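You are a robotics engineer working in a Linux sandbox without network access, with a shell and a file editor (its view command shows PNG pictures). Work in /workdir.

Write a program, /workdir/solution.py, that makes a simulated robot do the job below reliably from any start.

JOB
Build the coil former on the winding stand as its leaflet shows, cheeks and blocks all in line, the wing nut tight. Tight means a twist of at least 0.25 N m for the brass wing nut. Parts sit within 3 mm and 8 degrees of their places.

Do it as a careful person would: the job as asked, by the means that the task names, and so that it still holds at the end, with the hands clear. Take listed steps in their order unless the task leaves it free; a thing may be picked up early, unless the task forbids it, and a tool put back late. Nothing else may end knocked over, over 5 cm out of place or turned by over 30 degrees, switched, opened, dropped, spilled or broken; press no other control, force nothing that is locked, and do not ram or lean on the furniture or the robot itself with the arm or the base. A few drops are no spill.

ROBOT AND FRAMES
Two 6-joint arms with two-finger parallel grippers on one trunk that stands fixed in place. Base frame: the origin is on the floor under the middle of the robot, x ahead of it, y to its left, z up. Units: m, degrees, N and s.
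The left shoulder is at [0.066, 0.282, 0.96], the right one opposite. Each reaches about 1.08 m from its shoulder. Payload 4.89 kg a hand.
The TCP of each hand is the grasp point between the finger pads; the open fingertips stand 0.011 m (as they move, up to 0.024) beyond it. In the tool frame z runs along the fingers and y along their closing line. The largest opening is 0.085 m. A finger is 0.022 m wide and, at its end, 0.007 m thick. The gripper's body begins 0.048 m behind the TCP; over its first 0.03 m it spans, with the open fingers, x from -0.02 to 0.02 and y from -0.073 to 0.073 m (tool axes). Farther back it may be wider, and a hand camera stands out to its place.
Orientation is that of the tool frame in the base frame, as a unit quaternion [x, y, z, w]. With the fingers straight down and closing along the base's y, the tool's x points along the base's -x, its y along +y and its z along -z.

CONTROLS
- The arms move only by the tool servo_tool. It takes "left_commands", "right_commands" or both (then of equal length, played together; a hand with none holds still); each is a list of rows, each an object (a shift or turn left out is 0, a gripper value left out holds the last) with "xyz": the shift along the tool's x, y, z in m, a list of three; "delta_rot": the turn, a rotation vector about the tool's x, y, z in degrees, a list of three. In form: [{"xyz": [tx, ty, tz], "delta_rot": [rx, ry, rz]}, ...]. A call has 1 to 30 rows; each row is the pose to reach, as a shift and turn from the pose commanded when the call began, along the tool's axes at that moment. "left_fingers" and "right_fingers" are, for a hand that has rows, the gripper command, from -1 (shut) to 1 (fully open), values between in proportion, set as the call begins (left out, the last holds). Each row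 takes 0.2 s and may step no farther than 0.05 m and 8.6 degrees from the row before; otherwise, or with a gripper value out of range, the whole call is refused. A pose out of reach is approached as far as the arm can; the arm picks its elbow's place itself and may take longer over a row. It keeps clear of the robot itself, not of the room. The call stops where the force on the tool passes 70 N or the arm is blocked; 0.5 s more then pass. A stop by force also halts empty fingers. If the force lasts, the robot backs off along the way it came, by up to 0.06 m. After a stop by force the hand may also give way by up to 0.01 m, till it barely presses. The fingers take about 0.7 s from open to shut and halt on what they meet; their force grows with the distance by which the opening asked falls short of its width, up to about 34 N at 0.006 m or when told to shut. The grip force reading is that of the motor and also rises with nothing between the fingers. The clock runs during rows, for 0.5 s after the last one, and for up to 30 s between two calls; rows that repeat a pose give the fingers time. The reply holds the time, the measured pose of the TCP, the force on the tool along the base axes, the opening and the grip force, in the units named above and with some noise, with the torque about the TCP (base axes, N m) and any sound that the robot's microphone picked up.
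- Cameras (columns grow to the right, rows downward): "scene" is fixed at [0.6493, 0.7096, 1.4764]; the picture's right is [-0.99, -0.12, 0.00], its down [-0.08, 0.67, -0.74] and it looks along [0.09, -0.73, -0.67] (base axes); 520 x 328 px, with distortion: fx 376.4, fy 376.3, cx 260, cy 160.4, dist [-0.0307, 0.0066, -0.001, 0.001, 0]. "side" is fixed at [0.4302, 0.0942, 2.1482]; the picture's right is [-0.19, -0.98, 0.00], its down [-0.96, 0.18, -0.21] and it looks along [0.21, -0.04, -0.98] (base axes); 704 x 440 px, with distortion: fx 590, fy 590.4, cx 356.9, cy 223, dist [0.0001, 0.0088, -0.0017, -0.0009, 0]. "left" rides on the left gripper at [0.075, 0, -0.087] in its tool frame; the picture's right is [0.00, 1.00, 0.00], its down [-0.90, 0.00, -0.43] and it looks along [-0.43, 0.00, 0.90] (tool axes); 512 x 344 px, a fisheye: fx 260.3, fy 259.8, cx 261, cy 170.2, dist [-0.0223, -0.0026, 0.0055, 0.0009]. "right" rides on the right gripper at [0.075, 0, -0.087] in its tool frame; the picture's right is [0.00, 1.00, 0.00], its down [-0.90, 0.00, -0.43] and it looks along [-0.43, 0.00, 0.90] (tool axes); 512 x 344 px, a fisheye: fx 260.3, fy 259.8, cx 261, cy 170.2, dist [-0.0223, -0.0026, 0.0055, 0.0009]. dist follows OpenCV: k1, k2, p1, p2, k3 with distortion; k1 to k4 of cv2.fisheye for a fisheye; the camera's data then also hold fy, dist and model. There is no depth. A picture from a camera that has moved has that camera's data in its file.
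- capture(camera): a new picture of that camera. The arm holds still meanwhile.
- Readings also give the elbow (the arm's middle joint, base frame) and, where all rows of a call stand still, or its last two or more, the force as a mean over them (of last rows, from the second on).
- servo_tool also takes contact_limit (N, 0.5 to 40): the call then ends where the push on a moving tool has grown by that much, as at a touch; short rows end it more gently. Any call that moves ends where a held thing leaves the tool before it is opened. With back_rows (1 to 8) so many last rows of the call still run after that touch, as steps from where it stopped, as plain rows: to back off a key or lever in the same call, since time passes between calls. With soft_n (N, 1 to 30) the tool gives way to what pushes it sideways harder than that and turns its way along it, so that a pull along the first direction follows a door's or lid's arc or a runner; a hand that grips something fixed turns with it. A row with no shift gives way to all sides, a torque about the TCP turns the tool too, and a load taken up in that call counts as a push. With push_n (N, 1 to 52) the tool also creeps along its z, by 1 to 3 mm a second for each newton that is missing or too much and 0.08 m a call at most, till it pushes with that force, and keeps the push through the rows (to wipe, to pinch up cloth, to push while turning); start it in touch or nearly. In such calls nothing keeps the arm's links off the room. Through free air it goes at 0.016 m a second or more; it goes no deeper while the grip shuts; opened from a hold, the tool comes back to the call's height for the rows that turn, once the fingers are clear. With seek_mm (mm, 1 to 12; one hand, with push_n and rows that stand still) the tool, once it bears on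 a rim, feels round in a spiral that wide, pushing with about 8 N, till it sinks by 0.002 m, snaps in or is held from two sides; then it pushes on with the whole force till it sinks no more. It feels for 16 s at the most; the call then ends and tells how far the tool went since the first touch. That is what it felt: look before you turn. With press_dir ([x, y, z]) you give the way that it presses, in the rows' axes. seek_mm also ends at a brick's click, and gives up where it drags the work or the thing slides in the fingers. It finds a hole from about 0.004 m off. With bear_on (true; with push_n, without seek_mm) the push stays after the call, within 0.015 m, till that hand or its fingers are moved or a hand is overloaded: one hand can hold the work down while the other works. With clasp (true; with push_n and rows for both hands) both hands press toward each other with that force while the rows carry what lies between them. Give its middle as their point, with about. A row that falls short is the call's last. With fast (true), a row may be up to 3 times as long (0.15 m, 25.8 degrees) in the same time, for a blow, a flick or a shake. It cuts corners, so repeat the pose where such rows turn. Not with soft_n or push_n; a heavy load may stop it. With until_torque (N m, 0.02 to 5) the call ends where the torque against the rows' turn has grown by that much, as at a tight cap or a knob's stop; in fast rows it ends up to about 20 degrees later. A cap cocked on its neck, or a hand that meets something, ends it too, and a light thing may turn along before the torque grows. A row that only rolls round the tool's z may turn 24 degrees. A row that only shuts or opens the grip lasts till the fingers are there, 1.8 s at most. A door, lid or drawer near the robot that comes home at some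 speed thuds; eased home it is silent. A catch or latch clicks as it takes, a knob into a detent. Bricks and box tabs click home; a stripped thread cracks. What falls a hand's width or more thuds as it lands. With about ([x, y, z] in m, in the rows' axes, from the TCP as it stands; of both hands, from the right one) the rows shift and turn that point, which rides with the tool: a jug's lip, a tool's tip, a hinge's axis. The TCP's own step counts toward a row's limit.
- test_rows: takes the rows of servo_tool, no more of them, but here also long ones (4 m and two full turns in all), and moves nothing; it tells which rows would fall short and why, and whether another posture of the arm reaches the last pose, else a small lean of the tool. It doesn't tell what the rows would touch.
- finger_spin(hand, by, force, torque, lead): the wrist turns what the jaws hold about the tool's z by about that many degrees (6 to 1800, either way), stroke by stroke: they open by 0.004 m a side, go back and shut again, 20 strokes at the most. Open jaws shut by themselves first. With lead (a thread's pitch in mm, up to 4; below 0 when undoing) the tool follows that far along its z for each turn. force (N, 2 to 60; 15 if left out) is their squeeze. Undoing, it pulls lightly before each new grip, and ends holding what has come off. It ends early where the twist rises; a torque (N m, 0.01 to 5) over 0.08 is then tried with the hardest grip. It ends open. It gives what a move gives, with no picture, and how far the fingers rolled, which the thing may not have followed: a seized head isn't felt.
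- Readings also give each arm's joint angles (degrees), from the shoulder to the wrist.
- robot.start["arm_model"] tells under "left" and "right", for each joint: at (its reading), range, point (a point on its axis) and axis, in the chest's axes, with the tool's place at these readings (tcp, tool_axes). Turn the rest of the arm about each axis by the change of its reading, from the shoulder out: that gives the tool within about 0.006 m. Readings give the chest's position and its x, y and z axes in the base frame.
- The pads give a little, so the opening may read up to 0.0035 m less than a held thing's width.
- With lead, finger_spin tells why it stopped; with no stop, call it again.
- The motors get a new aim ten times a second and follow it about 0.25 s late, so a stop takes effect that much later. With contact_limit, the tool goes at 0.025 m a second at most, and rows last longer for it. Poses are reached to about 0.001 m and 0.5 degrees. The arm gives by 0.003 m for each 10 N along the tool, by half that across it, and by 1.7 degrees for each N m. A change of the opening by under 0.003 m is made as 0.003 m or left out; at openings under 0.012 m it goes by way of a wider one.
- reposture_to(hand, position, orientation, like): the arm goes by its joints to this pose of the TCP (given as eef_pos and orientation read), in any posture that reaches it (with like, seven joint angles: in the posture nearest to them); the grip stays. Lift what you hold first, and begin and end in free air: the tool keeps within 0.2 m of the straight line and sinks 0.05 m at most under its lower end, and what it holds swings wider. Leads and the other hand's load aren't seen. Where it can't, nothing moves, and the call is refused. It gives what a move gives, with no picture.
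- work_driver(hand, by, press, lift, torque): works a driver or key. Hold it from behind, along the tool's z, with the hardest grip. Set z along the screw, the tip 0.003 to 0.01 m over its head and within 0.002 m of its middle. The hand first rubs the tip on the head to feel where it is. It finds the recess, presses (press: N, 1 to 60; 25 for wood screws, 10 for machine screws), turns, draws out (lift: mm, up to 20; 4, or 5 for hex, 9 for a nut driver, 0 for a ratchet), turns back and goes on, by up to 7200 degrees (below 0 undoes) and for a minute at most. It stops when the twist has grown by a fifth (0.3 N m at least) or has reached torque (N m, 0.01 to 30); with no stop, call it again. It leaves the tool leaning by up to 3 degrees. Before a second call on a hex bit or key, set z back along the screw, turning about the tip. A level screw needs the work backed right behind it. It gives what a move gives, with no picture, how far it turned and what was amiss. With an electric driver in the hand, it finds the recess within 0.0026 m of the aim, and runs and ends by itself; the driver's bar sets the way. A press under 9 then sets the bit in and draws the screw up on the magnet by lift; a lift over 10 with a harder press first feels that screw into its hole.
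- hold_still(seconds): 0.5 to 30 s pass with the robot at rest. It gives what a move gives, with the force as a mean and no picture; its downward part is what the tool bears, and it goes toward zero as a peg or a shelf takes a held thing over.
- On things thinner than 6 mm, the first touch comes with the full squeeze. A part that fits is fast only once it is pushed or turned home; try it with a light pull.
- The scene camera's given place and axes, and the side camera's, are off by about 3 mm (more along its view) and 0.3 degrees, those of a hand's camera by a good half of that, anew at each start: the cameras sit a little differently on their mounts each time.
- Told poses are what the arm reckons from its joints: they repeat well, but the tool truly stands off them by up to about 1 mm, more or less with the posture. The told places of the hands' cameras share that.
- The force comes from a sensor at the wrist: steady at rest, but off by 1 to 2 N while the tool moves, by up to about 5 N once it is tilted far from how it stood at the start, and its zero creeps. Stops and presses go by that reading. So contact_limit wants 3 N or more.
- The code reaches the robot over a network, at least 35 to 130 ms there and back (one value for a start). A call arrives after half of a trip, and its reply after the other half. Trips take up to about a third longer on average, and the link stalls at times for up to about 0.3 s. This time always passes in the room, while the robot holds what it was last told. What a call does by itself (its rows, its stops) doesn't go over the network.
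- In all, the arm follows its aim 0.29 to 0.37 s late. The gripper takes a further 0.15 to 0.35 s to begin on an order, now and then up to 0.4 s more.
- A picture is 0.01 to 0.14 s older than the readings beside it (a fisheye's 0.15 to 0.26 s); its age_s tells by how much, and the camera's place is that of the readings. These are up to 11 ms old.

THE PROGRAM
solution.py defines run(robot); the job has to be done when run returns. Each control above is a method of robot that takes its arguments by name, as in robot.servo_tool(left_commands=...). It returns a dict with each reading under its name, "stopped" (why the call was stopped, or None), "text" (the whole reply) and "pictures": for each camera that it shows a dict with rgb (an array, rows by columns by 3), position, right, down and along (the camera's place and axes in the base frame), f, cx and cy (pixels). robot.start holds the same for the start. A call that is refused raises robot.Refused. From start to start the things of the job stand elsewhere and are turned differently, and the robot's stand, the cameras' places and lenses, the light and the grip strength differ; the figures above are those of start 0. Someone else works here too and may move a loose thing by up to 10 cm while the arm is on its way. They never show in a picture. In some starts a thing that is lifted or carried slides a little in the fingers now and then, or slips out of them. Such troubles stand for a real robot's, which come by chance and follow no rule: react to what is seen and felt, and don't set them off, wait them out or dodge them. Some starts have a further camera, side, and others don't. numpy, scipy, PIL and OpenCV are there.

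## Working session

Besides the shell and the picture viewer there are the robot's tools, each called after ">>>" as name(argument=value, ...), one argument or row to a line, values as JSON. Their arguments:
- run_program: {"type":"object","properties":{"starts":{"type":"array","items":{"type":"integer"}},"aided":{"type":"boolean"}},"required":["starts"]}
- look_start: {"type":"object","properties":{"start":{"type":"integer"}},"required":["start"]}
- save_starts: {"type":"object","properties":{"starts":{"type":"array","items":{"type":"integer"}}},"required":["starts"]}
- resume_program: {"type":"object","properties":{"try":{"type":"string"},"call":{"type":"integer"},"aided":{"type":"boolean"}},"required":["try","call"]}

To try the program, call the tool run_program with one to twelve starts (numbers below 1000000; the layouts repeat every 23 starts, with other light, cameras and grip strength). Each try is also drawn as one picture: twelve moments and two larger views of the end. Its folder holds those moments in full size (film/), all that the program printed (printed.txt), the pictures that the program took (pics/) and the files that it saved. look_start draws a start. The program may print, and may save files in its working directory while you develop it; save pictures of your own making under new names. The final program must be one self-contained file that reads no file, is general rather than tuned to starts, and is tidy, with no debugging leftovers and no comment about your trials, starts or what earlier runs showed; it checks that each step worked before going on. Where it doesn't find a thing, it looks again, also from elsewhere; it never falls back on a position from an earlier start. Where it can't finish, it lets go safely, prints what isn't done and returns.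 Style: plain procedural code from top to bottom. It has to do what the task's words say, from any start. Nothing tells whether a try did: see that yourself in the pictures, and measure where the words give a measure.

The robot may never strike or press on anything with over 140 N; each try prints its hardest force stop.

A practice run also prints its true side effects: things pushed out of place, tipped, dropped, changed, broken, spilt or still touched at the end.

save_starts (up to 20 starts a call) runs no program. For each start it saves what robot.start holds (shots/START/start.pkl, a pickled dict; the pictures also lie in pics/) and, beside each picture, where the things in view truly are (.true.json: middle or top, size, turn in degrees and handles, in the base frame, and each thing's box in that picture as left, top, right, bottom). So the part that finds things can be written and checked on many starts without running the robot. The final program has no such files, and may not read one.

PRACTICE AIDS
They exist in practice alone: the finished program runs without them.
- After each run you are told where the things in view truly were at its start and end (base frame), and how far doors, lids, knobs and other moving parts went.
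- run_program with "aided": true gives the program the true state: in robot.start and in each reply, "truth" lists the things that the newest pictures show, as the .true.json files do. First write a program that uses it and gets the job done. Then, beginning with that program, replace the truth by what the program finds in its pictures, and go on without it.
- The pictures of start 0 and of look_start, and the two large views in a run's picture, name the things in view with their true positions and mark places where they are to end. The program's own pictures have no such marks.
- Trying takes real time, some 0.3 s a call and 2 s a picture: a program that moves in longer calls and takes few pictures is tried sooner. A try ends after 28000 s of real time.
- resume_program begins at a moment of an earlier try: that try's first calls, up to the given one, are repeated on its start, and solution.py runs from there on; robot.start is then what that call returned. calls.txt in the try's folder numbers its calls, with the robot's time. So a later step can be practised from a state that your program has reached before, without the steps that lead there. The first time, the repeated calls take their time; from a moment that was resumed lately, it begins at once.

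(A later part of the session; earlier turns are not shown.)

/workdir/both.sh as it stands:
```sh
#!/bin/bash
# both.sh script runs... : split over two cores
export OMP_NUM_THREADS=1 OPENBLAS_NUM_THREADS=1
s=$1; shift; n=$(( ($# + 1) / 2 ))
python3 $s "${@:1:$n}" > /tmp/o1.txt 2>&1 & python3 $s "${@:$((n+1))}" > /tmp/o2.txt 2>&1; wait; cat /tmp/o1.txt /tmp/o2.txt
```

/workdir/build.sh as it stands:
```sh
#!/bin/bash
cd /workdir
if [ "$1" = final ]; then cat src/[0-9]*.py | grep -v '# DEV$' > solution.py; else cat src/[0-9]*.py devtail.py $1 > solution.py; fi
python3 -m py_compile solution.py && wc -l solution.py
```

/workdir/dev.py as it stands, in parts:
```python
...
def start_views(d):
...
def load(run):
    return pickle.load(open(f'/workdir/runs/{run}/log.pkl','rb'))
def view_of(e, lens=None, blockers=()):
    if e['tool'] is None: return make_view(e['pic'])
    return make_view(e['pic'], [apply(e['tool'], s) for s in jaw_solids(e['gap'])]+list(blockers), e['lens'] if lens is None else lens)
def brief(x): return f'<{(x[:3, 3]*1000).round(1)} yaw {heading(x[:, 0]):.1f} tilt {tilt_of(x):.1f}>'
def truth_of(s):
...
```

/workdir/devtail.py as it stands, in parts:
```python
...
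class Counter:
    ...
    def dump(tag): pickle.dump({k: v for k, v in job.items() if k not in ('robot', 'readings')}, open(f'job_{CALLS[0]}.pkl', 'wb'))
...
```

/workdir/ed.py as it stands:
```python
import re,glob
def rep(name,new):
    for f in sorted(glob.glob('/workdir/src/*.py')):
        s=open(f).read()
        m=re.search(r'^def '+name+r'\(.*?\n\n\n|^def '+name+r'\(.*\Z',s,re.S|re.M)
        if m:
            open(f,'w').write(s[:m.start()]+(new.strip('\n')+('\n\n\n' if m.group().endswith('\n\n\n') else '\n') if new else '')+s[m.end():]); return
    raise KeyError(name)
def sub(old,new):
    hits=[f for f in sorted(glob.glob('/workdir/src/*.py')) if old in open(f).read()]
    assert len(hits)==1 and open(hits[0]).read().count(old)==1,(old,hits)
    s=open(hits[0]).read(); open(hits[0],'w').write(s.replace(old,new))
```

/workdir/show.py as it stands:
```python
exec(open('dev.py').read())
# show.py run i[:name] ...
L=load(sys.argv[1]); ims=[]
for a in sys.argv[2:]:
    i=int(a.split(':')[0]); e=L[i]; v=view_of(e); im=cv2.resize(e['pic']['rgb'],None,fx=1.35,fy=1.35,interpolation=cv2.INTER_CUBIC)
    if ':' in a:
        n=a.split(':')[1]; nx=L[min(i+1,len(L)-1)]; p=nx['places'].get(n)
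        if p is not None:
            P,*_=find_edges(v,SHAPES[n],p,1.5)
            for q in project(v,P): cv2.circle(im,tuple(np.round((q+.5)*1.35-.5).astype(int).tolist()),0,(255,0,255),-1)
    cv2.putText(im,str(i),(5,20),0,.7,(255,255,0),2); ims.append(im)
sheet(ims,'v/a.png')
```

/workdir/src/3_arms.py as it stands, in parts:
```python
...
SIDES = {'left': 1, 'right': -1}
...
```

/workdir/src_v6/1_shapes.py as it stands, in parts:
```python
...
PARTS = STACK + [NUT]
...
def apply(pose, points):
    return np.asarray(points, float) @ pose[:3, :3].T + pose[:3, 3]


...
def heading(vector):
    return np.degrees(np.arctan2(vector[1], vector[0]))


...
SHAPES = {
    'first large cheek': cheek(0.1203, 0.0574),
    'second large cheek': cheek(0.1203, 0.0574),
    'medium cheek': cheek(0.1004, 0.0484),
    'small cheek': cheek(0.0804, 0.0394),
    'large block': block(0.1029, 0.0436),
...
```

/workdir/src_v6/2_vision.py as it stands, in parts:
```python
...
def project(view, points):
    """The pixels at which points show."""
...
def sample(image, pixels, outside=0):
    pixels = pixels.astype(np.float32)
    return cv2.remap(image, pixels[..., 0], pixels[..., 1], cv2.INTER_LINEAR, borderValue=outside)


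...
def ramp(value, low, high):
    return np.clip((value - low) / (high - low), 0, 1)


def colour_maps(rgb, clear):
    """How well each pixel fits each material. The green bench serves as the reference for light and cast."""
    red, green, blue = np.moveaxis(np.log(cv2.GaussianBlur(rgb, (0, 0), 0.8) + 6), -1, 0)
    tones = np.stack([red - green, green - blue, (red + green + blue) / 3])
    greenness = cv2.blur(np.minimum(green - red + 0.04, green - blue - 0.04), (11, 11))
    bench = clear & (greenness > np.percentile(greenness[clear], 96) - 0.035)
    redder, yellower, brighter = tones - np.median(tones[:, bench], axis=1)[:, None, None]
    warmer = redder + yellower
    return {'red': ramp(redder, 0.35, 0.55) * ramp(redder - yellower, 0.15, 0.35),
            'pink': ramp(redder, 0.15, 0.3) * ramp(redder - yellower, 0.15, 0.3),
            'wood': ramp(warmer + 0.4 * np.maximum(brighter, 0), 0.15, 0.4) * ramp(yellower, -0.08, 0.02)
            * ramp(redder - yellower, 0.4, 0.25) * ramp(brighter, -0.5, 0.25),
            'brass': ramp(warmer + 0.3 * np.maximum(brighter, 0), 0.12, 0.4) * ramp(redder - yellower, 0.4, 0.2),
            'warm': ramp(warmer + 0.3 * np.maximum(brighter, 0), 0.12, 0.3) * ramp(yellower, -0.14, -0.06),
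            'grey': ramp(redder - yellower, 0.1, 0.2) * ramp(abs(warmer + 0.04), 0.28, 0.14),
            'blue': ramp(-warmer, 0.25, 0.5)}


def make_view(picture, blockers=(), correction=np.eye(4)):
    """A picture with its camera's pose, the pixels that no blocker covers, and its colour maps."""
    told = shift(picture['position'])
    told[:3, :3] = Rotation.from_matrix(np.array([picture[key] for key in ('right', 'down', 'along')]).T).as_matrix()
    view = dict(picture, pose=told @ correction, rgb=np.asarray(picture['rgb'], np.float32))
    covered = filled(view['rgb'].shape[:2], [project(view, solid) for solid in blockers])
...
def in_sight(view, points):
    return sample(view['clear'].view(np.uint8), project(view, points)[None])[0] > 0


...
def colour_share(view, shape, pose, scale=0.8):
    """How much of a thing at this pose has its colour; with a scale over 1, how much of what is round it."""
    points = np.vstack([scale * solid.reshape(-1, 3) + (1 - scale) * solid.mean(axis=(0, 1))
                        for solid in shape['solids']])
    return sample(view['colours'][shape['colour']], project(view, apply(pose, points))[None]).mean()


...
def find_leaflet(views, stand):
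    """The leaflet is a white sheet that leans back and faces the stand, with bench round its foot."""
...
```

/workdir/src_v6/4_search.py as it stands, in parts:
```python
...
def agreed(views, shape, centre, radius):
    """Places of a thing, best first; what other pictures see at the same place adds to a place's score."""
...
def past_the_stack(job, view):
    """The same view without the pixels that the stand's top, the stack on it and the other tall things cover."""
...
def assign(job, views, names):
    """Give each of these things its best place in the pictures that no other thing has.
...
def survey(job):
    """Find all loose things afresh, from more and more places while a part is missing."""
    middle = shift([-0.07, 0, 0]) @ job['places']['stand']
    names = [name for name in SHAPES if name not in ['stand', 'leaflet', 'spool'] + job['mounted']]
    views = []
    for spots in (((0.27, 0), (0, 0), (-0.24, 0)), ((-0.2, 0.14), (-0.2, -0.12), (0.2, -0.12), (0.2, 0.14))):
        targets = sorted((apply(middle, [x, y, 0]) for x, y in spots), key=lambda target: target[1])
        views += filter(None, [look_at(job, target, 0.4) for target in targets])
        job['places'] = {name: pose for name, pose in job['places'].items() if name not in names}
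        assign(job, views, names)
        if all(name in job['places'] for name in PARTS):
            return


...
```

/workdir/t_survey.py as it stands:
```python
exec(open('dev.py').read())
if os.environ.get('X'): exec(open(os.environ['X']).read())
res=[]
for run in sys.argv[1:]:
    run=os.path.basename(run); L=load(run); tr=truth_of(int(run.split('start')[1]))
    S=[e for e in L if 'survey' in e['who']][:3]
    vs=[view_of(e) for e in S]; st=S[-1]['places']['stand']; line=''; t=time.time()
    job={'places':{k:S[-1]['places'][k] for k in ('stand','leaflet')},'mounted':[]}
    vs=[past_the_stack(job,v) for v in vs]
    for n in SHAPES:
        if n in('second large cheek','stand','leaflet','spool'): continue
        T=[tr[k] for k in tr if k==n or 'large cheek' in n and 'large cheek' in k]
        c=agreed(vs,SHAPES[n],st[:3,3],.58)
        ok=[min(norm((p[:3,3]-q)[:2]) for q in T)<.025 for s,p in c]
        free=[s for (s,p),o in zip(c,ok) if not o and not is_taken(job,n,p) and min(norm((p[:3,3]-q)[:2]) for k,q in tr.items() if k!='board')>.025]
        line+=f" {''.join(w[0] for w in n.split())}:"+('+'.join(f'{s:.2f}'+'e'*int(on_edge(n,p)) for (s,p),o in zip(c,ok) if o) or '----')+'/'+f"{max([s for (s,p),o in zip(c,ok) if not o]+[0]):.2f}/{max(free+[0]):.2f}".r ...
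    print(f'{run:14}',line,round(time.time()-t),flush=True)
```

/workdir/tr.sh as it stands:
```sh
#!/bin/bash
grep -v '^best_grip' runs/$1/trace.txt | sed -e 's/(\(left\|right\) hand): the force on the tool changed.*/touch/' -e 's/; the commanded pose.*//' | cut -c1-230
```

View /workdir/v/a.png

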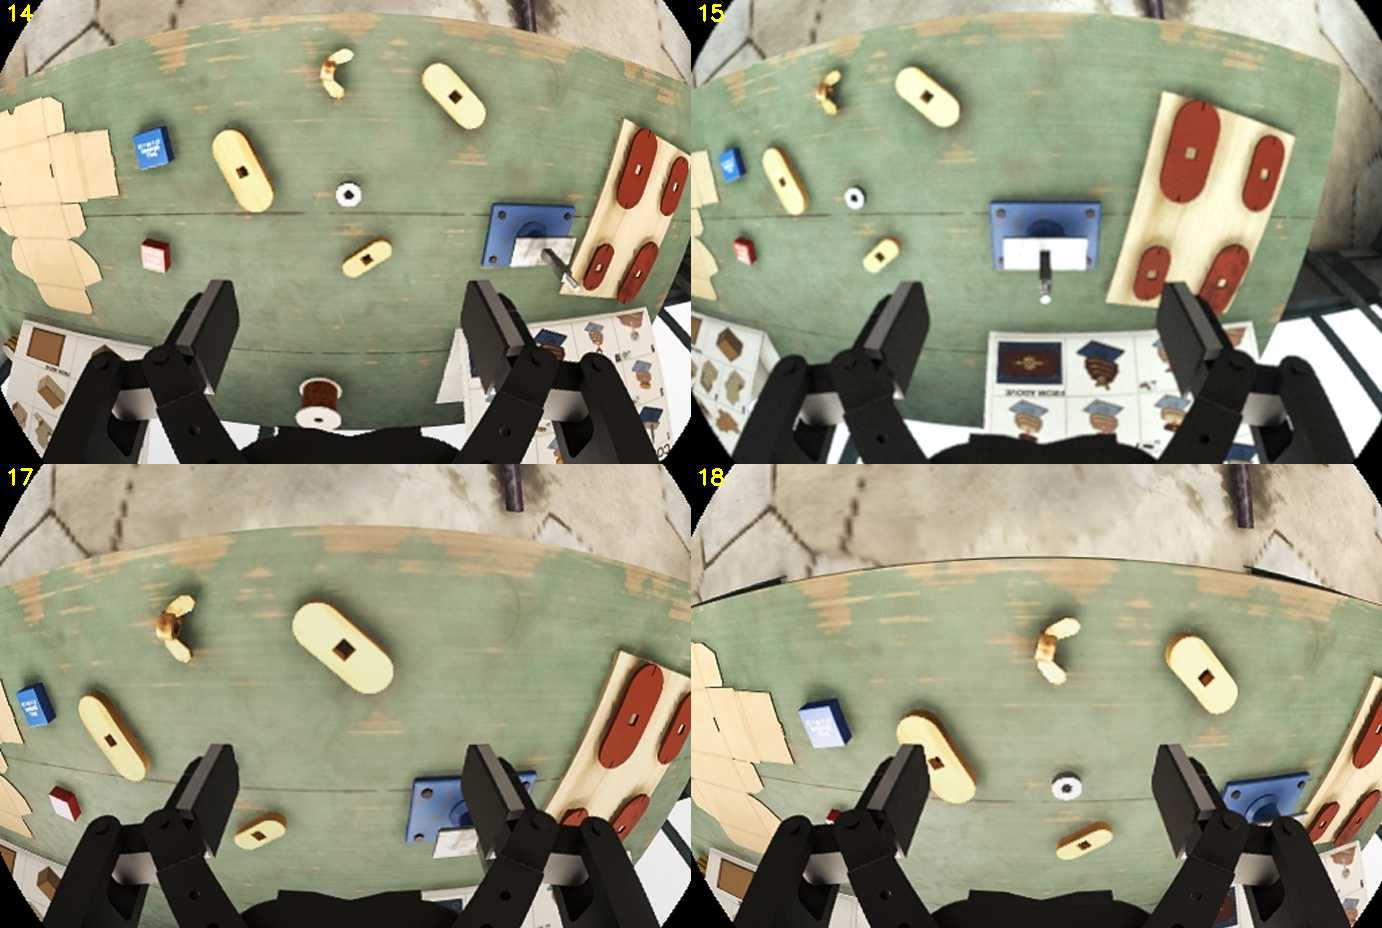

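```bash
cd /workdir && cat > t_col.py <<'E'
exec(open('dev.py').read())
out=[]
for run in sys.argv[1:]:
    run=os.path.basename(run)
    try: L=load(run)
    except Exception: continue
    S=[i for i,e in enumerate(L) if 'survey' in e['who']]
    nx=[i for i,e in enumerate(L) if 'lies_still' in e['who'] or 'approach' in e['who']]
    if not S or not nx: continue
    P=L[nx[0]]['places']; todo=[(i,P) for i in S if i<nx[0]]+[(i,L[i]['places']) for i in nx]
    for i,P in todo:
        v=view_of(L[i]); rgb=v['rgb']
        red, green, blue = np.moveaxis(np.log(cv2.GaussianBlur(rgb, (0, 0), 0.8) + 6), -1, 0)
        tones = np.stack([red - green, green - blue, (red + green + blue) / 3])
        greenness = cv2.blur(np.minimum(green - red + 0.04, green - blue - 0.04), (11, 11))
        bench = v['clear'] & (greenness > np.percentile(greenness[v['clear']], 96) - 0.035)
        ref=np.median(tones[:, bench], axis=1); T=np.moveaxis(tones-ref[:,None,None],0,-1).astype(np.float32).copy()
        for n in PARTS:
            if n not in P or norm((P[n]-P['stand'])[:2,3])<.02: continue
            pts=apply(P[n],np.vstack([.8*s.reshape(-1,3)+.2*s.mean(axis=(0,1)) for s in SHAPES[n]['solids']]))
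            j={'places':P,'mounted':[k for k in PARTS if k in P and norm((P[k]-P['stand'])[:2,3])<.02]}
            if norm(P[n][:3,3]-v['pose'][:3,3])>(.45 if i<nx[0] else .2) or in_sight(past_the_stack(j,v),pts).mean()<.95: continue
            px=project(v,pts)[None]
            out.append((run,i,n,colour_share(v,SHAPES[n],P[n]),np.median(sample(T,px)[0],axis=0),np.median(sample(rgb,px)[0],axis=0),ref))
pickle.dump(out,open(f'/tmp/col_{os.getpid()}.pkl','wb'))
E
rm -f /tmp/col_*.pkl; ./both.sh t_col.py runs/01[5-9]_* runs/02[0158]_*; cat > t_col2.py <<'E'
exec(open('dev.py').read())
R=sum([pickle.load(open(f,'rb')) for f in glob.glob('/tmp/col_*.pkl')],[])
for c in ('wood','red','grey','brass'):
    r=sorted([x for x in R if SHAPES[x[2]]['colour']==c],key=lambda x:x[3])
    print(c,len(r),np.percentile([x[3] for x in r],[1,5,25,50]))
    for x in r[:7]: print('  ',x[0],x[1],x[2],round(float(x[3]),2),x[4],x[5].round(),x[6])
E
python3 t_col2.py
```

```text
wood 562 [0.03 0.62 0.99 1.  ]
   021_start2334 44 small block 0.0 [ 0.01 -0.01  0.  ] [100. 112.  93.] [-0.11  0.17  4.68]
   016_start9 28 large block 0.0 [ 0.01 -0.   -0.06] [107. 126. 100.] [-0.17  0.22  4.81]
   021_start2334 27 large block 0.0 [-0.02  0.02 -0.15] [107. 125. 103.] [-0.11  0.16  4.91]
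   018_start2311 22 large block 0.0 [-0.   -0.    0.08] [ 95. 109.  93.] [-0.13  0.16  4.57]
   020_start2315 21 large block 0.0 [ 0.01 -0.01 -0.01] [78. 89. 74.] [-0.12  0.18  4.47]
   021_start2317 21 large block 0.01 [ 0.04 -0.01  0.04] [134. 141. 108.] [-0.12  0.25  4.84]
   020_start2319 30 small block 0.05 [ 0.14 -0.05  0.25] [254. 255. 226.] [-0.14  0.17  5.28]
red 718 [0.61 0.9  1.   1.  ]
   016_start1 50 small cheek 0.22 [0.21 0.01 0.3 ] [220. 185. 142.] [-0.09  0.16  4.92]
   016_start1 38 medium cheek 0.24 [ 0.02  0.03 -0.16] [109. 112.  91.] [-0.1   0.17  4.84]
   016_start5 24 second large cheek 0.38 [0.31 0.12 0.19] [179. 153. 106.] [-0.16  0.17  4.82]
   016_start7 51 small cheek 0.52 [ 0.6   0.14 -0.39] [57. 34. 25.] [-0.19  0.14  4.19]
   028_start4618 19 first large cheek 0.54 [ 0.45 -0.04 -0.29] [45. 28. 28.] [-0.14  0.05  3.99]
   028_start4614 31 small cheek 0.57 [ 0.79  0.15 -0.57] [65. 28. 17.] [-0.14  0.2   4.24]
   015_start6 24 small cheek 0.58 [ 0.6   0.07 -0.23] [95. 56. 44.] [-0.14  0.18  4.42]
grey 186 [0.   0.8  0.97 1.  ]
   025_start4610 34 collar 0.0 [-0.01 -0.   -0.12] [ 91. 103.  78.] [-0.08  0.26  4.69]
   028_start4620 37 collar 0.0 [-0.    0.   -0.16] [ 96. 114.  94.] [-0.16  0.18  4.83]
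   016_start1 54 collar 0.0 [-0.01 -0.01 -0.02] [123. 139. 121.] [-0.1   0.15  4.91]
   015_start4 32 collar 0.57 [ 0.13 -0.13  0.12] [126. 148. 123.] [-0.15  0.17  4.81]
   018_start2304 20 collar 0.57 [ 0.11 -0.1  -0.17] [56. 60. 57.] [-0.17  0.16  4.31]
   028_start4616 33 collar 0.6 [ 0.13 -0.1  -0.14] [63. 67. 61.] [-0.14  0.18  4.36]
   018_start2309 20 collar 0.74 [ 0.11 -0.13 -0.04] [71. 71. 65.] [-0.12  0.24  4.4 ]
brass 242 [0.62 0.84 0.97 0.99]
   020_start2319 46 wing nut 0.56 [0.21 0.04 0.19] [192. 204. 155.] [-0.17  0.19  5.09]
   028_start4621 23 wing nut 0.58 [0.16 0.05 0.22] [225. 204. 156.] [-0.06  0.21  5.04]
   028_start4621 18 wing nut 0.59 [0.16 0.07 0.21] [241. 218. 162.] [-0.06  0.21  5.1 ]
   028_start4621 14 wing nut 0.66 [0.16 0.07 0.27] [241. 219. 164.] [-0.07  0.22  5.03]
   028_start4621 20 wing nut 0.66 [0.18 0.13 0.11] [232. 196. 134.] [-0.06  0.22  5.06]
   020_start2319 16 wing nut 0.78 [0.26 0.15 0.17] [226. 207. 140.] [-0.16  0.18  5.1 ]
   015_start20 39 wing nut 0.79 [0.36 0.31 0.28] [114. 106.  80.] [-0.12  0.14  4.37]
```

```bash
cd /workdir && python3 - <<'E'
exec(open('dev.py').read())
R=sum([pickle.load(open(f,'rb')) for f in glob.glob('/tmp/col_*.pkl')],[])
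r=sorted([x for x in R if SHAPES[x[2]]['colour']=='wood'],key=lambda x:x[3])
for x in r[6:40]: print('  ',x[0],x[1],x[2],round(float(x[3]),2),x[4],x[5].round(),x[6])
E
./tr.sh 020_start2319 | grep -A3 'look 30 ' | cut -c1-150
```

```text
   020_start2319 30 small block 0.05 [ 0.14 -0.05  0.25] [254. 255. 226.] [-0.14  0.17  5.28]
   020_start2319 19 medium block 0.08 [ 0.15 -0.08  0.33] [255. 255. 233.] [-0.15  0.17  5.21]
   021_start2335 22 large block 0.11 [ 0.02 -0.01  0.03] [ 86. 100.  79.] [-0.16  0.19  4.52]
   028_start4621 23 medium block 0.14 [ 0.07 -0.03  0.37] [232. 230. 190.] [-0.06  0.21  5.04]
   028_start4621 18 medium block 0.15 [ 0.07 -0.03  0.37] [248. 246. 203.] [-0.06  0.21  5.1 ]
   020_start2301 22 large block 0.23 [ 0.03  0.02 -0.09] [71. 82. 64.] [-0.15  0.21  4.46]
   028_start4621 17 medium block 0.24 [ 0.06 -0.    0.36] [236. 234. 189.] [-0.06  0.21  5.05]
   028_start4621 15 medium block 0.25 [ 0.12 -0.05  0.43] [253. 254. 216.] [-0.13  0.2   5.08]
   020_start2319 38 small block 0.26 [0.14 0.   0.28] [255. 255. 215.] [-0.14  0.17  5.23]
   028_start4621 14 medium block 0.27 [ 0.08 -0.01  0.43] [248. 245. 198.] [-0.07  0.22  5.03]
   028_start4621 18 small block 0.27 [0.09 0.03 0.3 ] [240. 233. 182.] [-0.06  0.21  5.1 ]
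   020_start2319 16 small block 0.28 [ 0.16 -0.04  0.42] [255. 255. 222.] [-0.16  0.18  5.1 ]
   028_start4621 23 small block 0.28 [0.09 0.04 0.3 ] [224. 218. 169.] [-0.06  0.21  5.04]
   028_start4621 20 medium block 0.31 [0.07 0.   0.41] [251. 249. 199.] [-0.06  0.22  5.06]
   028_start4621 17 small block 0.33 [0.09 0.05 0.29] [227. 220. 168.] [-0.06  0.21  5.05]
   018_start2314 18 small block 0.38 [ 0.2  -0.08  0.48] [177. 163. 132.] [-0.12  0.28  4.62]
   028_start4621 17 large block 0.4 [0.08 0.04 0.33] [233. 227. 176.] [-0.06  0.21  5.05]
   021_start2334 25 large block 0.42 [0.19 0.12 0.05] [142. 149. 124.] [-0.15  0.16  4.9 ]
   018_start2314 17 small block 0.48 [ 0.28 -0.03  0.45] [157. 133.  94.] [-0.15  0.27  4.44]
   020_start2319 22 large block 0.5 [0.15 0.01 0.36] [255. 255. 209.] [-0.15  0.18  5.14]
   018_start2314 20 small block 0.51 [0.3  0.07 0.1 ] [178. 146.  99.] [-0.09  0.3   4.86]
   020_start2319 16 large block 0.59 [0.16 0.   0.41] [255. 255. 213.] [-0.16  0.18  5.1 ]
   028_start4621 14 small block 0.62 [0.11 0.05 0.38] [247. 238. 179.] [-0.07  0.22  5.03]
   020_start2319 16 medium block 0.69 [0.16 0.03 0.4 ] [255. 255. 206.] [-0.16  0.18  5.1 ]
   016_start2 20 medium block 0.72 [0.4  0.37 0.66] [176. 135.  73.] [-0.16  0.15  4.16]
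   028_start4621 14 large block 0.77 [0.11 0.07 0.39] [250. 241. 179.] [-0.07  0.22  5.03]
   028_start4626 19 small block 0.78 [0.33 0.3  0.97] [201. 177. 115.] [-0.2   0.12  4.1 ]
   028_start4621 30 medium block 0.78 [0.14 0.16 0.28] [233. 229. 158.] [-0.12  0.19  5.06]
   018_start2314 20 medium block 0.79 [0.12 0.21 0.52] [254. 248. 146.] [-0.09  0.3   4.86]
   018_start2301 17 small block 0.79 [0.28 0.23 0.61] [231. 200. 119.] [-0.15  0.22  4.6 ]
   025_start4603 31 medium block 0.8 [0.35 0.41 0.61] [205. 163.  89.] [-0.12  0.16  4.4 ]
   028_start4626 27 medium block 0.81 [0.34 0.38 0.65] [188. 154.  87.] [-0.14  0.15  4.31]
   015_start3 21 small block 0.82 [0.28 0.25 0.88] [215. 184. 116.] [-0.12  0.2   4.24]
   015_start6 19 medium block 0.82 [0.29 0.25 0.62] [237. 210. 135.] [-0.17  0.17  4.65]
   [look 30 call 151] right ['pick', 'approach', 'lies_still']
  recheck small block seen 0.86 of 0.55 colour 0.05 round 0.00 <[ 691.7 -191.2  734.1] yaw 148.9 tilt 5.0> 6
  recheck small block seen 0.85 of 0.55 colour 0.06 round 0.00 <[ 690.5 -193.   734.5] yaw 149.2 tilt 7.9> 6
  recheck small block seen 0.84 of 0.55 colour 0.05 round 0.00 <[ 692.2 -192.   730. ] yaw 149.1 tilt 0.0> 6
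```

```bash
cd /workdir && python3 - <<'E'
from ed import *
rep('colour_maps','''def colour_maps(rgb, clear):
    """How well each pixel fits each material. The green bench serves as the reference for light and cast.

    Strong light bleaches wood and brass to a pale cream.
    """
    red, green, blue = np.moveaxis(np.log(cv2.GaussianBlur(rgb, (0, 0), 0.8) + 6), -1, 0)
    tones = np.stack([red - green, green - blue, (red + green + blue) / 3])
    greenness = cv2.blur(np.minimum(green - red + 0.04, green - blue - 0.04), (11, 11))
    bench = clear & (greenness > np.percentile(greenness[clear], 96) - 0.035)
    redder, yellower, brighter = tones - np.median(tones[:, bench], axis=1)[:, None, None]
    warmer = redder + yellower
    bleached = ramp(np.exp(np.minimum(red, green)), 200, 230) * ramp(green - blue, -0.08, 0.1) * ramp(brighter, 0.1, 0.2)
    wood = (ramp(warmer + 0.4 * np.maximum(brighter, 0), 0.15, 0.4) * ramp(yellower, -0.08, 0.02)
            * ramp(redder - yellower, 0.4, 0.25) * ramp(brighter, -0.5, 0.25))
    brass = ramp(warmer + 0.3 * np.maximum(brighter, 0), 0.12, 0.4) * ramp(redder - yellower, 0.4, 0.2)
    return {'red': ramp(redder, 0.35, 0.55) * ramp(redder - yellower, 0.15, 0.35),
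            'pink': ramp(redder, 0.15, 0.3) * ramp(redder - yellower, 0.15, 0.3),
            'wood': np.maximum(wood, bleached),
            'brass': np.maximum(brass, bleached),
            'warm': ramp(warmer + 0.3 * np.maximum(brighter, 0), 0.12, 0.3) * ramp(yellower, -0.14, -0.06),
            'grey': ramp(redder - yellower, 0.1, 0.2) * ramp(abs(warmer + 0.04), 0.28, 0.14),
            'blue': ramp(-warmer, 0.25, 0.5)}
''')
sub("bleached = ramp(np.exp(np.minimum(red, green)), 200, 230) * ramp(green - blue, -0.08, 0.1) * ramp(brighter, 0.1, 0.2)","bleached = ramp(np.exp(green), 200, 230) * ramp(green - blue, -0.08, 0.1) * ramp(redder + brighter, 0.15, 0.3)")
E
rm -f /tmp/col_*.pkl; ./both.sh t_col.py runs/020_start2319 runs/028_start4621 runs/018_start2314 runs/021_start2334; python3 t_col2.py | grep -A7 'wood\|brass'; ./both.sh t_survey.py runs/020_start2319 runs/028_start4621 runs/018_start2314 runs/021_start2334 runs/021_start2317 runs/016_start1; cat t_sv2.py | head -20; ls shots | wc -l
```

```text
wood 54 [0.   0.41 0.89 0.98]
   021_start2334 44 small block 0.0 [ 0.01 -0.01  0.  ] [100. 112.  93.] [-0.11  0.17  4.68]
   021_start2334 27 large block 0.0 [-0.02  0.02 -0.15] [107. 125. 103.] [-0.11  0.16  4.91]
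   018_start2314 18 small block 0.38 [ 0.2  -0.08  0.48] [177. 163. 132.] [-0.12  0.28  4.62]
   021_start2334 25 large block 0.42 [0.19 0.12 0.05] [142. 149. 124.] [-0.15  0.16  4.9 ]
   018_start2314 17 small block 0.48 [ 0.28 -0.03  0.45] [157. 133.  94.] [-0.15  0.27  4.44]
   018_start2314 20 small block 0.51 [0.3  0.07 0.1 ] [178. 146.  99.] [-0.09  0.3   4.86]
   028_start4621 23 small block 0.6 [0.09 0.04 0.3 ] [224. 218. 169.] [-0.06  0.21  5.04]
--
brass 15 [0.81 0.82 0.91 0.95]
   020_start2319 46 wing nut 0.81 [0.21 0.04 0.19] [192. 204. 155.] [-0.17  0.19  5.09]
   028_start4621 23 wing nut 0.83 [0.16 0.05 0.22] [225. 204. 156.] [-0.06  0.21  5.04]
   028_start4621 20 wing nut 0.88 [0.18 0.13 0.11] [232. 196. 134.] [-0.06  0.22  5.06]
   028_start4621 18 wing nut 0.91 [0.16 0.07 0.21] [241. 218. 162.] [-0.06  0.21  5.1 ]
   028_start4621 14 wing nut 0.92 [0.16 0.07 0.27] [241. 219. 164.] [-0.07  0.22  5.03]
   020_start2319 16 wing nut 0.92 [0.26 0.15 0.17] [226. 207. 140.] [-0.16  0.18  5.1 ]
   018_start2314 17 wing nut 0.93 [0.44 0.27 0.11] [134.  99.  54.] [-0.15  0.27  4.44]
020_start2319   flc:1.58+1.53/.57/.12 mc:1.66/.53/.18 sc:1.35/.28/.20 lb:1.71/.48/.23 mb:1.54/.50/.18 sb:1.48/.25/.21 c:1.02/.18/.14 wn:1.05/.26/.26 b:1.45/.01/.01 bc:1.44/.45/.00 rc:0.51/.76/.15 32
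028_start4621   flc:1.56+1.48+0.06e/.77/.27 mc:1.59/.69/.36 sc:1.38/.38/.38 lb:1.45/.59/.15 mb:1.66/.44/.15 sb:1.71/.24/.24 c:1.46/.31/.31 wn:1.14/.31/.31 b:1.42/.00/.00 bc:1.46/.46/.00 rc:0.65/.71/.37 31
018_start2314   flc:1.52+1.37/.53/.28 mc:1.56/.60/.08 sc:1.38/.36/.23 lb:1.64/.56/.29 mb:1.63/.66/.29 sb:1.63/.56/.56 c:1.12/.31/.31 wn:1.15/.36/.36 b:1.25/.17/.17 bc:1.36/.48/.00 rc:1.15/.63/.30 32
021_start2334   flc:1.59+1.46+0.15e/.49/.08 mc:1.56/.58/.18 sc:1.51/.44/.17 lb:1.65/.44/.18 mb:1.73/.56/.14 sb:1.65/.22/.19 c:1.34/.32/.30 wn:0.75/.30/.30 b:1.42/.09/.09 bc:1.45/.56/.00 rc:1.23/.48/.45 32
021_start2317   flc:1.57+1.33/.49/.07 mc:1.34/.70/.14 sc:1.14/.33/.27 lb:1.73/.53/.19 mb:1.44/.61/.20 sb:1.72/.32/.28 c:1.60/.37/.37 wn:1.32/.39/.39 b:1.32/.09/.09 bc:1.47/.51/.00 rc:1.48/.54/.37 32
016_start1      flc:1.61+1.49/.42/.33 mc:1.39/.60/.41 sc:1.49/.41/.16 lb:1.63/.42/.23 mb:1.46/.57/.30 sb:1.69/.42/.42 c:1.61/.28/.19 wn:1.06/.38/.38 b:1.35/.08/.08 bc:1.46/.45/.00 rc:1.24/.62/.11 32
exec(open('dev.py').read())
if os.environ.get('X'): exec(open(os.environ['X']).read())
for run in sys.argv[1:]:
    run=os.path.basename(run); L=load(run); s=int(run.split('start')[1]); tr=truth_of(s)
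    S=[e for e in L if 'survey' in e['who']][:3]
    vs=[view_of(e) for e in S]; st=S[-1]['places']['stand']; line=''
    for n in ('medium block','small block','collar',NUT):
        sh=SHAPES[n]; line+=' |'
        for v in vs:
            if not in_sight(v,tr[n][None])[0]: line+='       -'; continue
            r=[(fit([v],sh,g,RESTING)[0],m) for m,g in sightings(v,dict(sh,rests=sh['rests'][:1]),tr[n],.015,1)]
            rank=[k for k,(m,p) in enumerate(apart(sightings(v,sh,st[:3,3],.58,8))) if norm((p[:3,3]-tr[n])[:2])<.025]
            line+=(f' {r[0][0]*100:2.0f},{r[0][1]*100:2.0f}' if r else ' --,--')+(f'#{min(rank[0],9)}' if rank else '#x')
    print(f'{run:14}',line,flush=True)
43
```

>>> save_starts(
  starts=[7000,7001,7002,7003,7004,7005,7006,7007,7008,7009,7010,7011,7012,7013,7014,7015,7016,7017,7018,7019],
)

```text
shots/7000: start.pkl, pics/000_scene.true.json, pics/000_right.true.json, pics/000_left.true.json, pics/000_side.true.json
shots/7001: start.pkl, pics/000_scene.true.json, pics/000_right.true.json, pics/000_left.true.json, pics/000_side.true.json
shots/7002: start.pkl, pics/000_scene.true.json, pics/000_right.true.json, pics/000_left.true.json, pics/000_side.true.json
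shots/7003: start.pkl, pics/000_scene.true.json, pics/000_right.true.json, pics/000_left.true.json, pics/000_side.true.json
shots/7004: start.pkl, pics/000_scene.true.json, pics/000_right.true.json, pics/000_left.true.json, pics/000_side.true.json
shots/7005: start.pkl, pics/000_scene.true.json, pics/000_right.true.json, pics/000_left.true.json, pics/000_side.true.json
shots/7006: start.pkl, pics/000_scene.true.json, pics/000_right.true.json, pics/000_left.true.json, pics/000_side.true.json
shots/7007: start.pkl, pics/000_scene.true.json, pics/000_right.true.json, pics/000_left.true.json, pics/000_side.true.json
shots/7008: start.pkl, pics/000_scene.true.json, pics/000_right.true.json, pics/000_left.true.json, pics/000_side.true.json
shots/7009: start.pkl, pics/000_scene.true.json, pics/000_right.true.json, pics/000_left.true.json, pics/000_side.true.json
shots/7010: start.pkl, pics/000_scene.true.json, pics/000_right.true.json, pics/000_left.true.json, pics/000_side.true.json
shots/7011: start.pkl, pics/000_scene.true.json, pics/000_right.true.json, pics/000_left.true.json, pics/000_side.true.json
shots/7012: start.pkl, pics/000_scene.true.json, pics/000_right.true.json, pics/000_left.true.json, pics/000_side.true.json
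shots/7013: start.pkl, pics/000_scene.true.json, pics/000_right.true.json, pics/000_left.true.json, pics/000_side.true.json
shots/7014: start.pkl, pics/000_scene.true.json, pics/000_right.true.json, pics/000_left.true.json, pics/000_side.true.json
shots/7015: start.pkl, pics/000_scene.true.json, pics/000_right.true.json, pics/000_left.true.json, pics/000_side.true.json
shots/7016: start.pkl, pics/000_scene.true.json, pics/000_right.true.json, pics/000_left.true.json, pics/000_side.true.json
shots/7017: start.pkl, pics/000_scene.true.json, pics/000_right.true.json, pics/000_left.true.json, pics/000_side.true.json
shots/7018: start.pkl, pics/000_scene.true.json, pics/000_right.true.json, pics/000_left.true.json, pics/000_side.true.json
shots/7019: start.pkl, pics/000_scene.true.json, pics/000_right.true.json, pics/000_left.true.json, pics/000_side.true.json
```

>>> save_starts(
  starts=[7020,7021,7022,7023,7024,7025,7026,7027,7028,7029,7030,7031,7032,7033,7034,7035,7036,7037,7038,7039],
)

```text
shots/7020: start.pkl, pics/000_scene.true.json, pics/000_right.true.json, pics/000_left.true.json, pics/000_side.true.json
shots/7021: start.pkl, pics/000_scene.true.json, pics/000_right.true.json, pics/000_left.true.json, pics/000_side.true.json
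shots/7022: start.pkl, pics/000_scene.true.json, pics/000_right.true.json, pics/000_left.true.json, pics/000_side.true.json
shots/7023: start.pkl, pics/000_scene.true.json, pics/000_right.true.json, pics/000_left.true.json, pics/000_side.true.json
shots/7024: start.pkl, pics/000_scene.true.json, pics/000_right.true.json, pics/000_left.true.json, pics/000_side.true.json
shots/7025: start.pkl, pics/000_scene.true.json, pics/000_right.true.json, pics/000_left.true.json, pics/000_side.true.json
shots/7026: start.pkl, pics/000_scene.true.json, pics/000_right.true.json, pics/000_left.true.json, pics/000_side.true.json
shots/7027: start.pkl, pics/000_scene.true.json, pics/000_right.true.json, pics/000_left.true.json, pics/000_side.true.json
shots/7028: start.pkl, pics/000_scene.true.json, pics/000_right.true.json, pics/000_left.true.json, pics/000_side.true.json
shots/7029: start.pkl, pics/000_scene.true.json, pics/000_right.true.json, pics/000_left.true.json, pics/000_side.true.json
shots/7030: start.pkl, pics/000_scene.true.json, pics/000_right.true.json, pics/000_left.true.json, pics/000_side.true.json
shots/7031: start.pkl, pics/000_scene.true.json, pics/000_right.true.json, pics/000_left.true.json, pics/000_side.true.json
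shots/7032: start.pkl, pics/000_scene.true.json, pics/000_right.true.json, pics/000_left.true.json, pics/000_side.true.json
shots/7033: start.pkl, pics/000_scene.true.json, pics/000_right.true.json, pics/000_left.true.json, pics/000_side.true.json
shots/7034: start.pkl, pics/000_scene.true.json, pics/000_right.true.json, pics/000_left.true.json, pics/000_side.true.json
shots/7035: start.pkl, pics/000_scene.true.json, pics/000_right.true.json, pics/000_left.true.json, pics/000_side.true.json
shots/7036: start.pkl, pics/000_scene.true.json, pics/000_right.true.json, pics/000_left.true.json, pics/000_side.true.json
shots/7037: start.pkl, pics/000_scene.true.json, pics/000_right.true.json, pics/000_left.true.json, pics/000_side.true.json
shots/7038: start.pkl, pics/000_scene.true.json, pics/000_right.true.json, pics/000_left.true.json, pics/000_side.true.json
shots/7039: start.pkl, pics/000_scene.true.json, pics/000_right.true.json, pics/000_left.true.json, pics/000_side.true.json
```

```bash
cd /workdir && cat > t_light.py <<'E'
exec(open('dev.py').read())
rows=[]
for s in sorted(int(x) for x in os.listdir('shots')):
    d=pickle.load(open(f'shots/{s}/start.pkl','rb')); V=start_views(d)
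    for h in SIDES:
        v=V[h]; rgb=v['rgb']
        red, green, blue = np.moveaxis(np.log(cv2.GaussianBlur(rgb, (0, 0), 0.8) + 6), -1, 0)
        tones = np.stack([red - green, green - blue, (red + green + blue) / 3])
        greenness = cv2.blur(np.minimum(green - red + 0.04, green - blue - 0.04), (11, 11))
        bench = v['clear'] & (greenness > np.percentile(greenness[v['clear']], 96) - 0.035)
        ref=np.median(tones[:, bench], axis=1); g=rgb[...,1]
        noise=np.median(abs(g-cv2.blur(g,(3,3)))[bench])/np.exp(ref[2])*100
        gr=lambda x: np.percentile(np.hypot(*np.gradient(x))[v['clear']],99)
        rows.append((s,h=='left',*ref,noise,gr(g)/gr(cv2.GaussianBlur(g,(0,0),2)),np.ptp(np.percentile(tones[2][bench],[5,95])),'side' in d['pictures']))
R=np.array(rows,float)
for k,n in zip(range(2,8),('r-g','g-b','bright','noise','sharp','range')):
    o=R[np.argsort(R[:,k])]; print(n,' '.join(f'{int(x[0])}:{x[k]:.2f}' for x in o[:6]),'|',' '.join(f'{int(x[0])}:{x[k]:.2f}' for x in o[-6:]))
print('no side',sorted({int(x[0]) for x in R if not x[8]}))
E
python3 t_light.py
```

```text
r-g 17:-0.25 7026:-0.23 7013:-0.21 16:-0.21 7007:-0.20 10:-0.20 | 7024:-0.06 7024:-0.06 931:-0.05 7012:-0.05 830:-0.04 7003:-0.04
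g-b 7014:0.06 7026:0.07 7014:0.09 7037:0.11 10:0.11 1335:0.11 | 7022:0.26 12:0.26 18:0.26 7003:0.28 7022:0.31 7033:0.32
bright 2042:3.77 7021:3.94 2:4.01 7017:4.02 1739:4.03 3:4.05 | 7012:5.03 9:5.08 19:5.16 4:5.18 9:5.23 19:5.24
noise 8:0.33 8:0.37 7039:0.42 7034:0.46 7032:0.47 7027:0.47 | 7031:1.80 426:1.88 1739:1.97 2:2.01 2042:2.04 2:2.08
sharp 1133:1.65 1032:1.67 1840:1.70 7019:1.72 1739:1.74 2042:1.74 | 1133:2.73 7026:2.74 7003:2.76 729:2.80 628:2.91 1032:3.07
range 7020:0.20 7039:0.20 7020:0.20 7029:0.20 22:0.21 21:0.21 | 1941:0.62 20:0.62 7026:0.65 12:0.72 7014:0.74 7026:0.79
no side []
```

```bash
cd /workdir && cat > t_noside.py <<'E'
exec(open('dev.py').read())
for run in sys.argv[1:]:
    run=os.path.basename(run); L=load(run); P=L[-1]['places']; line=run
    views=[view_of(e) for e in L[:4] if e['camera']!='side']
    c=agreed(views,SHAPES['stand'],(0.75,0),0.55); st=c[0][1]; lf=find_leaflet(views,st)
    job={'places':{'stand':st,'leaflet':lf},'mounted':[]}; assign(job,views,['spool'])
    sp=job['places'].get('spool'); tr=truth_of(int(run.split('start')[1]))
    print(run[9:],f"st {c[0][0]:.2f}/{c[1][0] if len(c)>1 else 0:.2f} {norm((st-P['stand'])[:2,3])*1000:.0f} lf {(inv(P['leaflet'])@lf)[:2,3]*1000} {heading((inv(P['leaflet'])@lf)[:,0]):.1f} sp", None if sp is None else round(norm((sp[:3,3]-tr['spool'])[:2])*1000),flush=True)
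E
./both.sh t_noside.py runs/025_* runs/028_*
```

```text
4600 st 1.37/0.14 5 lf [0.22 0.41] -0.2 sp 18
4601 st 1.34/0.18 1 lf [1.45 1.34] 0.3 sp 8
4602 st 1.39/0.17 3 lf [-0.18 -1.06] 0.1 sp 10
4603 st 1.34/0.12 10 lf [-1.22 -0.14] -0.2 sp 834
4604 st 1.19/0.06 4 lf [ 2.35 -2.68] 0.3 sp 9
4605 st 1.22/0.18 7 lf [ 1.35 -2.67] 0.1 sp 3
4606 st 1.17/0.23 2 lf [-1.31 -0.91] -0.4 sp 4
4607 st 1.36/0.04 2 lf [0.59 1.29] -0.1 sp 3
4608 st 1.38/0.26 2 lf [-0.48  3.83] 0.7 sp 7
4609 st 1.47/0.19 2 lf [ 0.03 -1.44] -0.2 sp 7
4610 st 1.38/0.24 10 lf [-3.67  6.16] -0.2 sp 8
4611 st 1.40/0.17 4 lf [-0.1   1.88] -0.5 sp 4
4612 st 1.42/0.11 7 lf [1.04 0.16] 0.0 sp 7
4613 st 1.41/0.12 7 lf [-0.83 -1.04] -0.1 sp None
4614 st 0.90/0.09 3 lf [-0.76 -2.49] 0.3 sp 6
4615 st 1.22/0.10 3 lf [-0.86  0.53] -0.2 sp 8
4616 st 1.34/0.37 2 lf [ 1.26 -2.65] -0.0 sp 7
4617 st 1.33/0.14 7 lf [0.75 3.04] -0.8 sp 14
4618 st 1.16/0.10 4 lf [-0.98  1.76] -0.8 sp 10
4619 st 1.31/0.07 1 lf [ 0.9  -0.75] -0.1 sp 12
4620 st 1.47/0.14 6 lf [-3.03  0.3 ] -0.4 sp 842
4621 st 1.17/0.16 6 lf [ 5.23 -0.65] 0.8 sp 3
4622 st 1.18/0.13 3 lf [ 0.13 -0.34] -0.2 sp 2
4626 st 1.46/0.06 8 lf [-0.33 -2.02] 0.8 sp 834
```

```bash
cd /workdir && python3 - <<'E'
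exec(open('dev.py').read())
for run in ('025_start4603','028_start4620','028_start4626','028_start4613'):
    L=load(run); P=L[-1]['places']; print(run,{k:brief(P[k]) for k in ('spool','blue carton','red carton') if k in P}, truth_of(int(run[9:]))['spool'])
E
python3 show.py 028_start4626 0 1 2 3
```

```text
025_start4603 {'spool': '<[925.9 393.1 730. ] yaw -2.0 tilt 0.0>', 'blue carton': '<[1116.2  -20.7  730. ] yaw 7.9 tilt 0.0>'} [ 0.34 -0.2   0.74]
028_start4620 {'spool': '<[927.5 395.8 730. ] yaw -0.9 tilt 0.0>', 'blue carton': '<[1118.7  -18.7  730. ] yaw 8.3 tilt 0.0>'} [ 0.35 -0.2   0.74]
028_start4626 {'spool': '<[927.3 392.1 730. ] yaw -0.4 tilt 0.0>', 'blue carton': '<[1117.   -19.3  730. ] yaw 8.4 tilt 0.0>', 'red carton': '<[1147.6  129.2  730. ] yaw 76.6 tilt 0.0>'} [ 0.34 -0.2   0.74]
028_start4613 {'spool': '<[1149.9 -232.6  730. ] yaw -2.3 tilt 0.0>', 'blue carton': '<[ 730.5 -419.6  730. ] yaw 8.4 tilt 0.0>', 'red carton': '<[ 879.3 -449.7  730. ] yaw 77.5 tilt 0.0>'} [ 1.15 -0.23  0.74]
```

View /workdir/v/a.png

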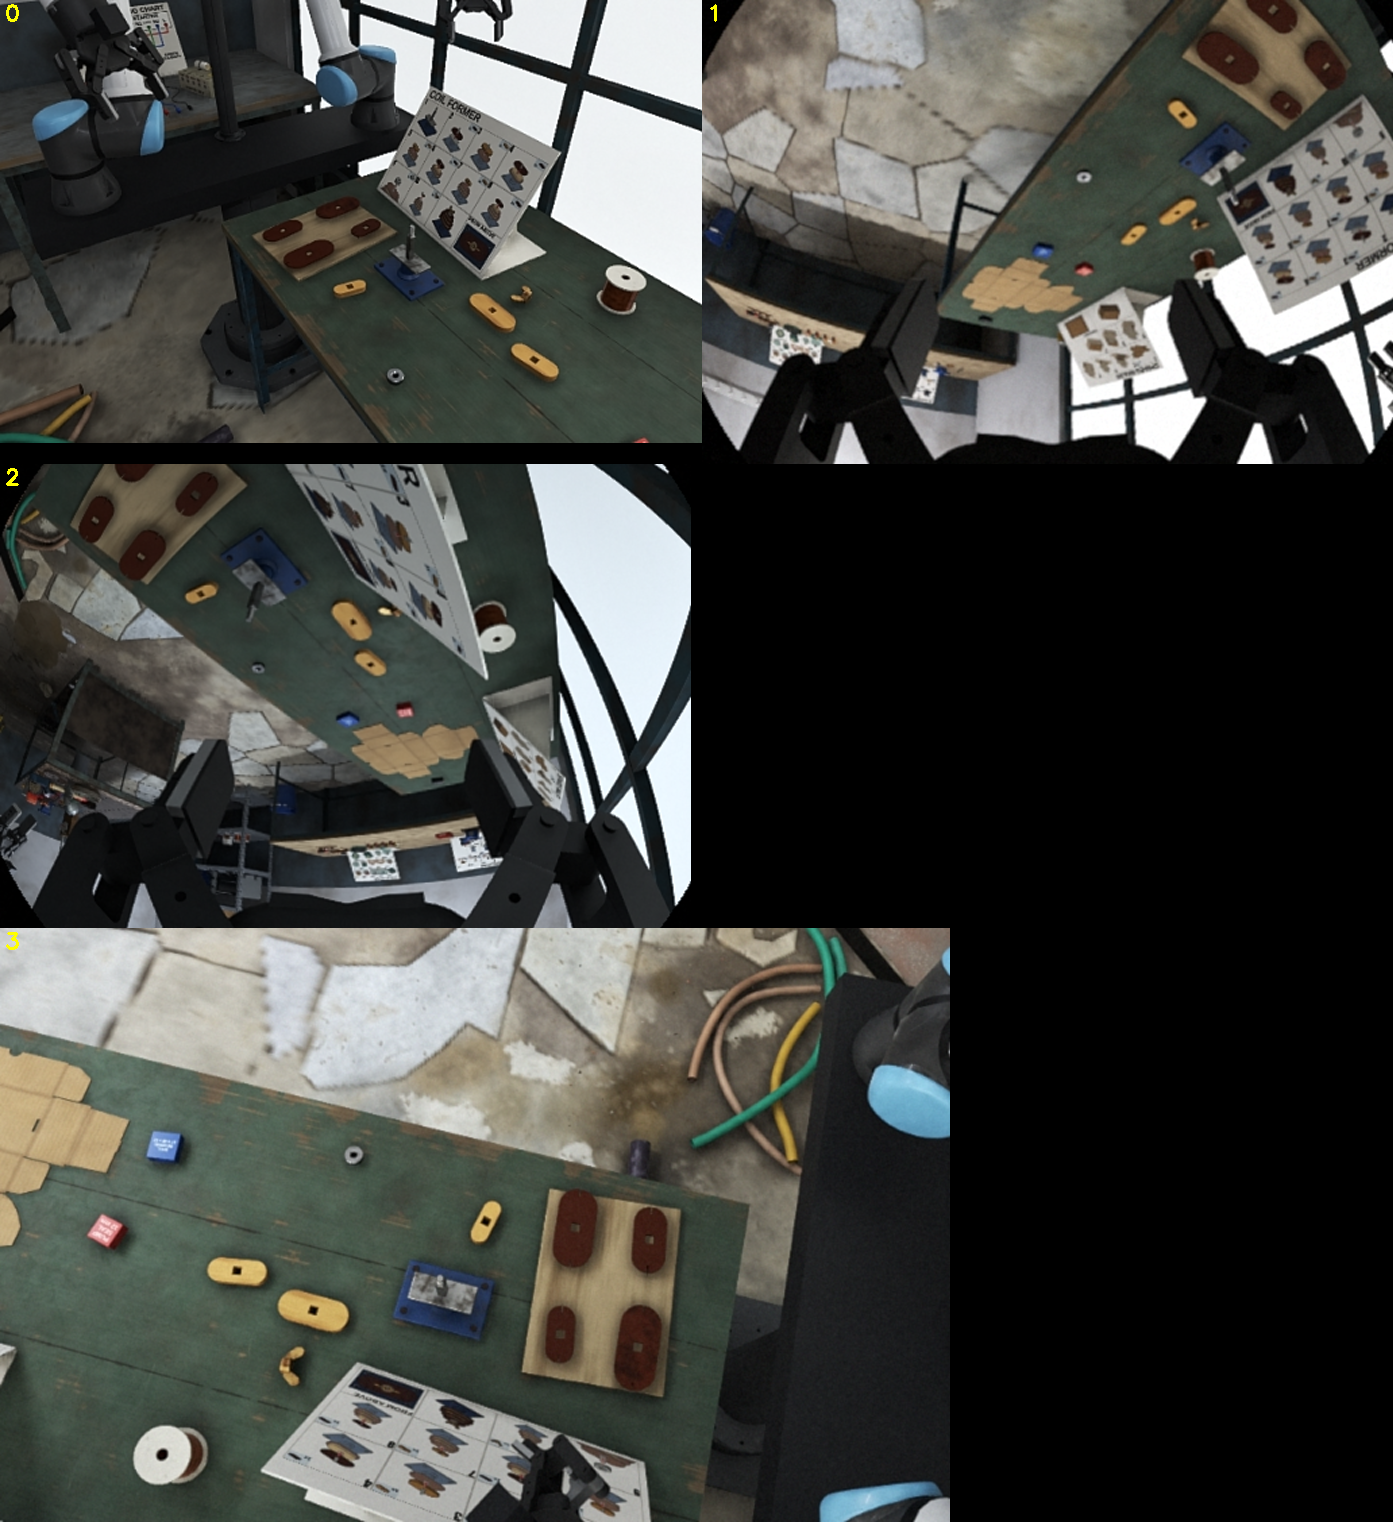

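```bash
cd /workdir && python3 - <<'E'
from ed import *
sub("""    names = [name for name in SHAPES if name not in ['stand', 'leaflet', 'spool'] + job['mounted']]
""","""    settled = job['places'].keys() & {'stand', 'leaflet', 'spool', *job['mounted']}
    names = [name for name in SHAPES if name not in settled]
""")
E
cat > x_noside.py <<'E'

_run2 = run
def run(robot):
    robot.start['pictures'].pop('side', None)
    _run2(robot)
E
./build.sh x_noside.py
```

```text
1587 solution.py
```

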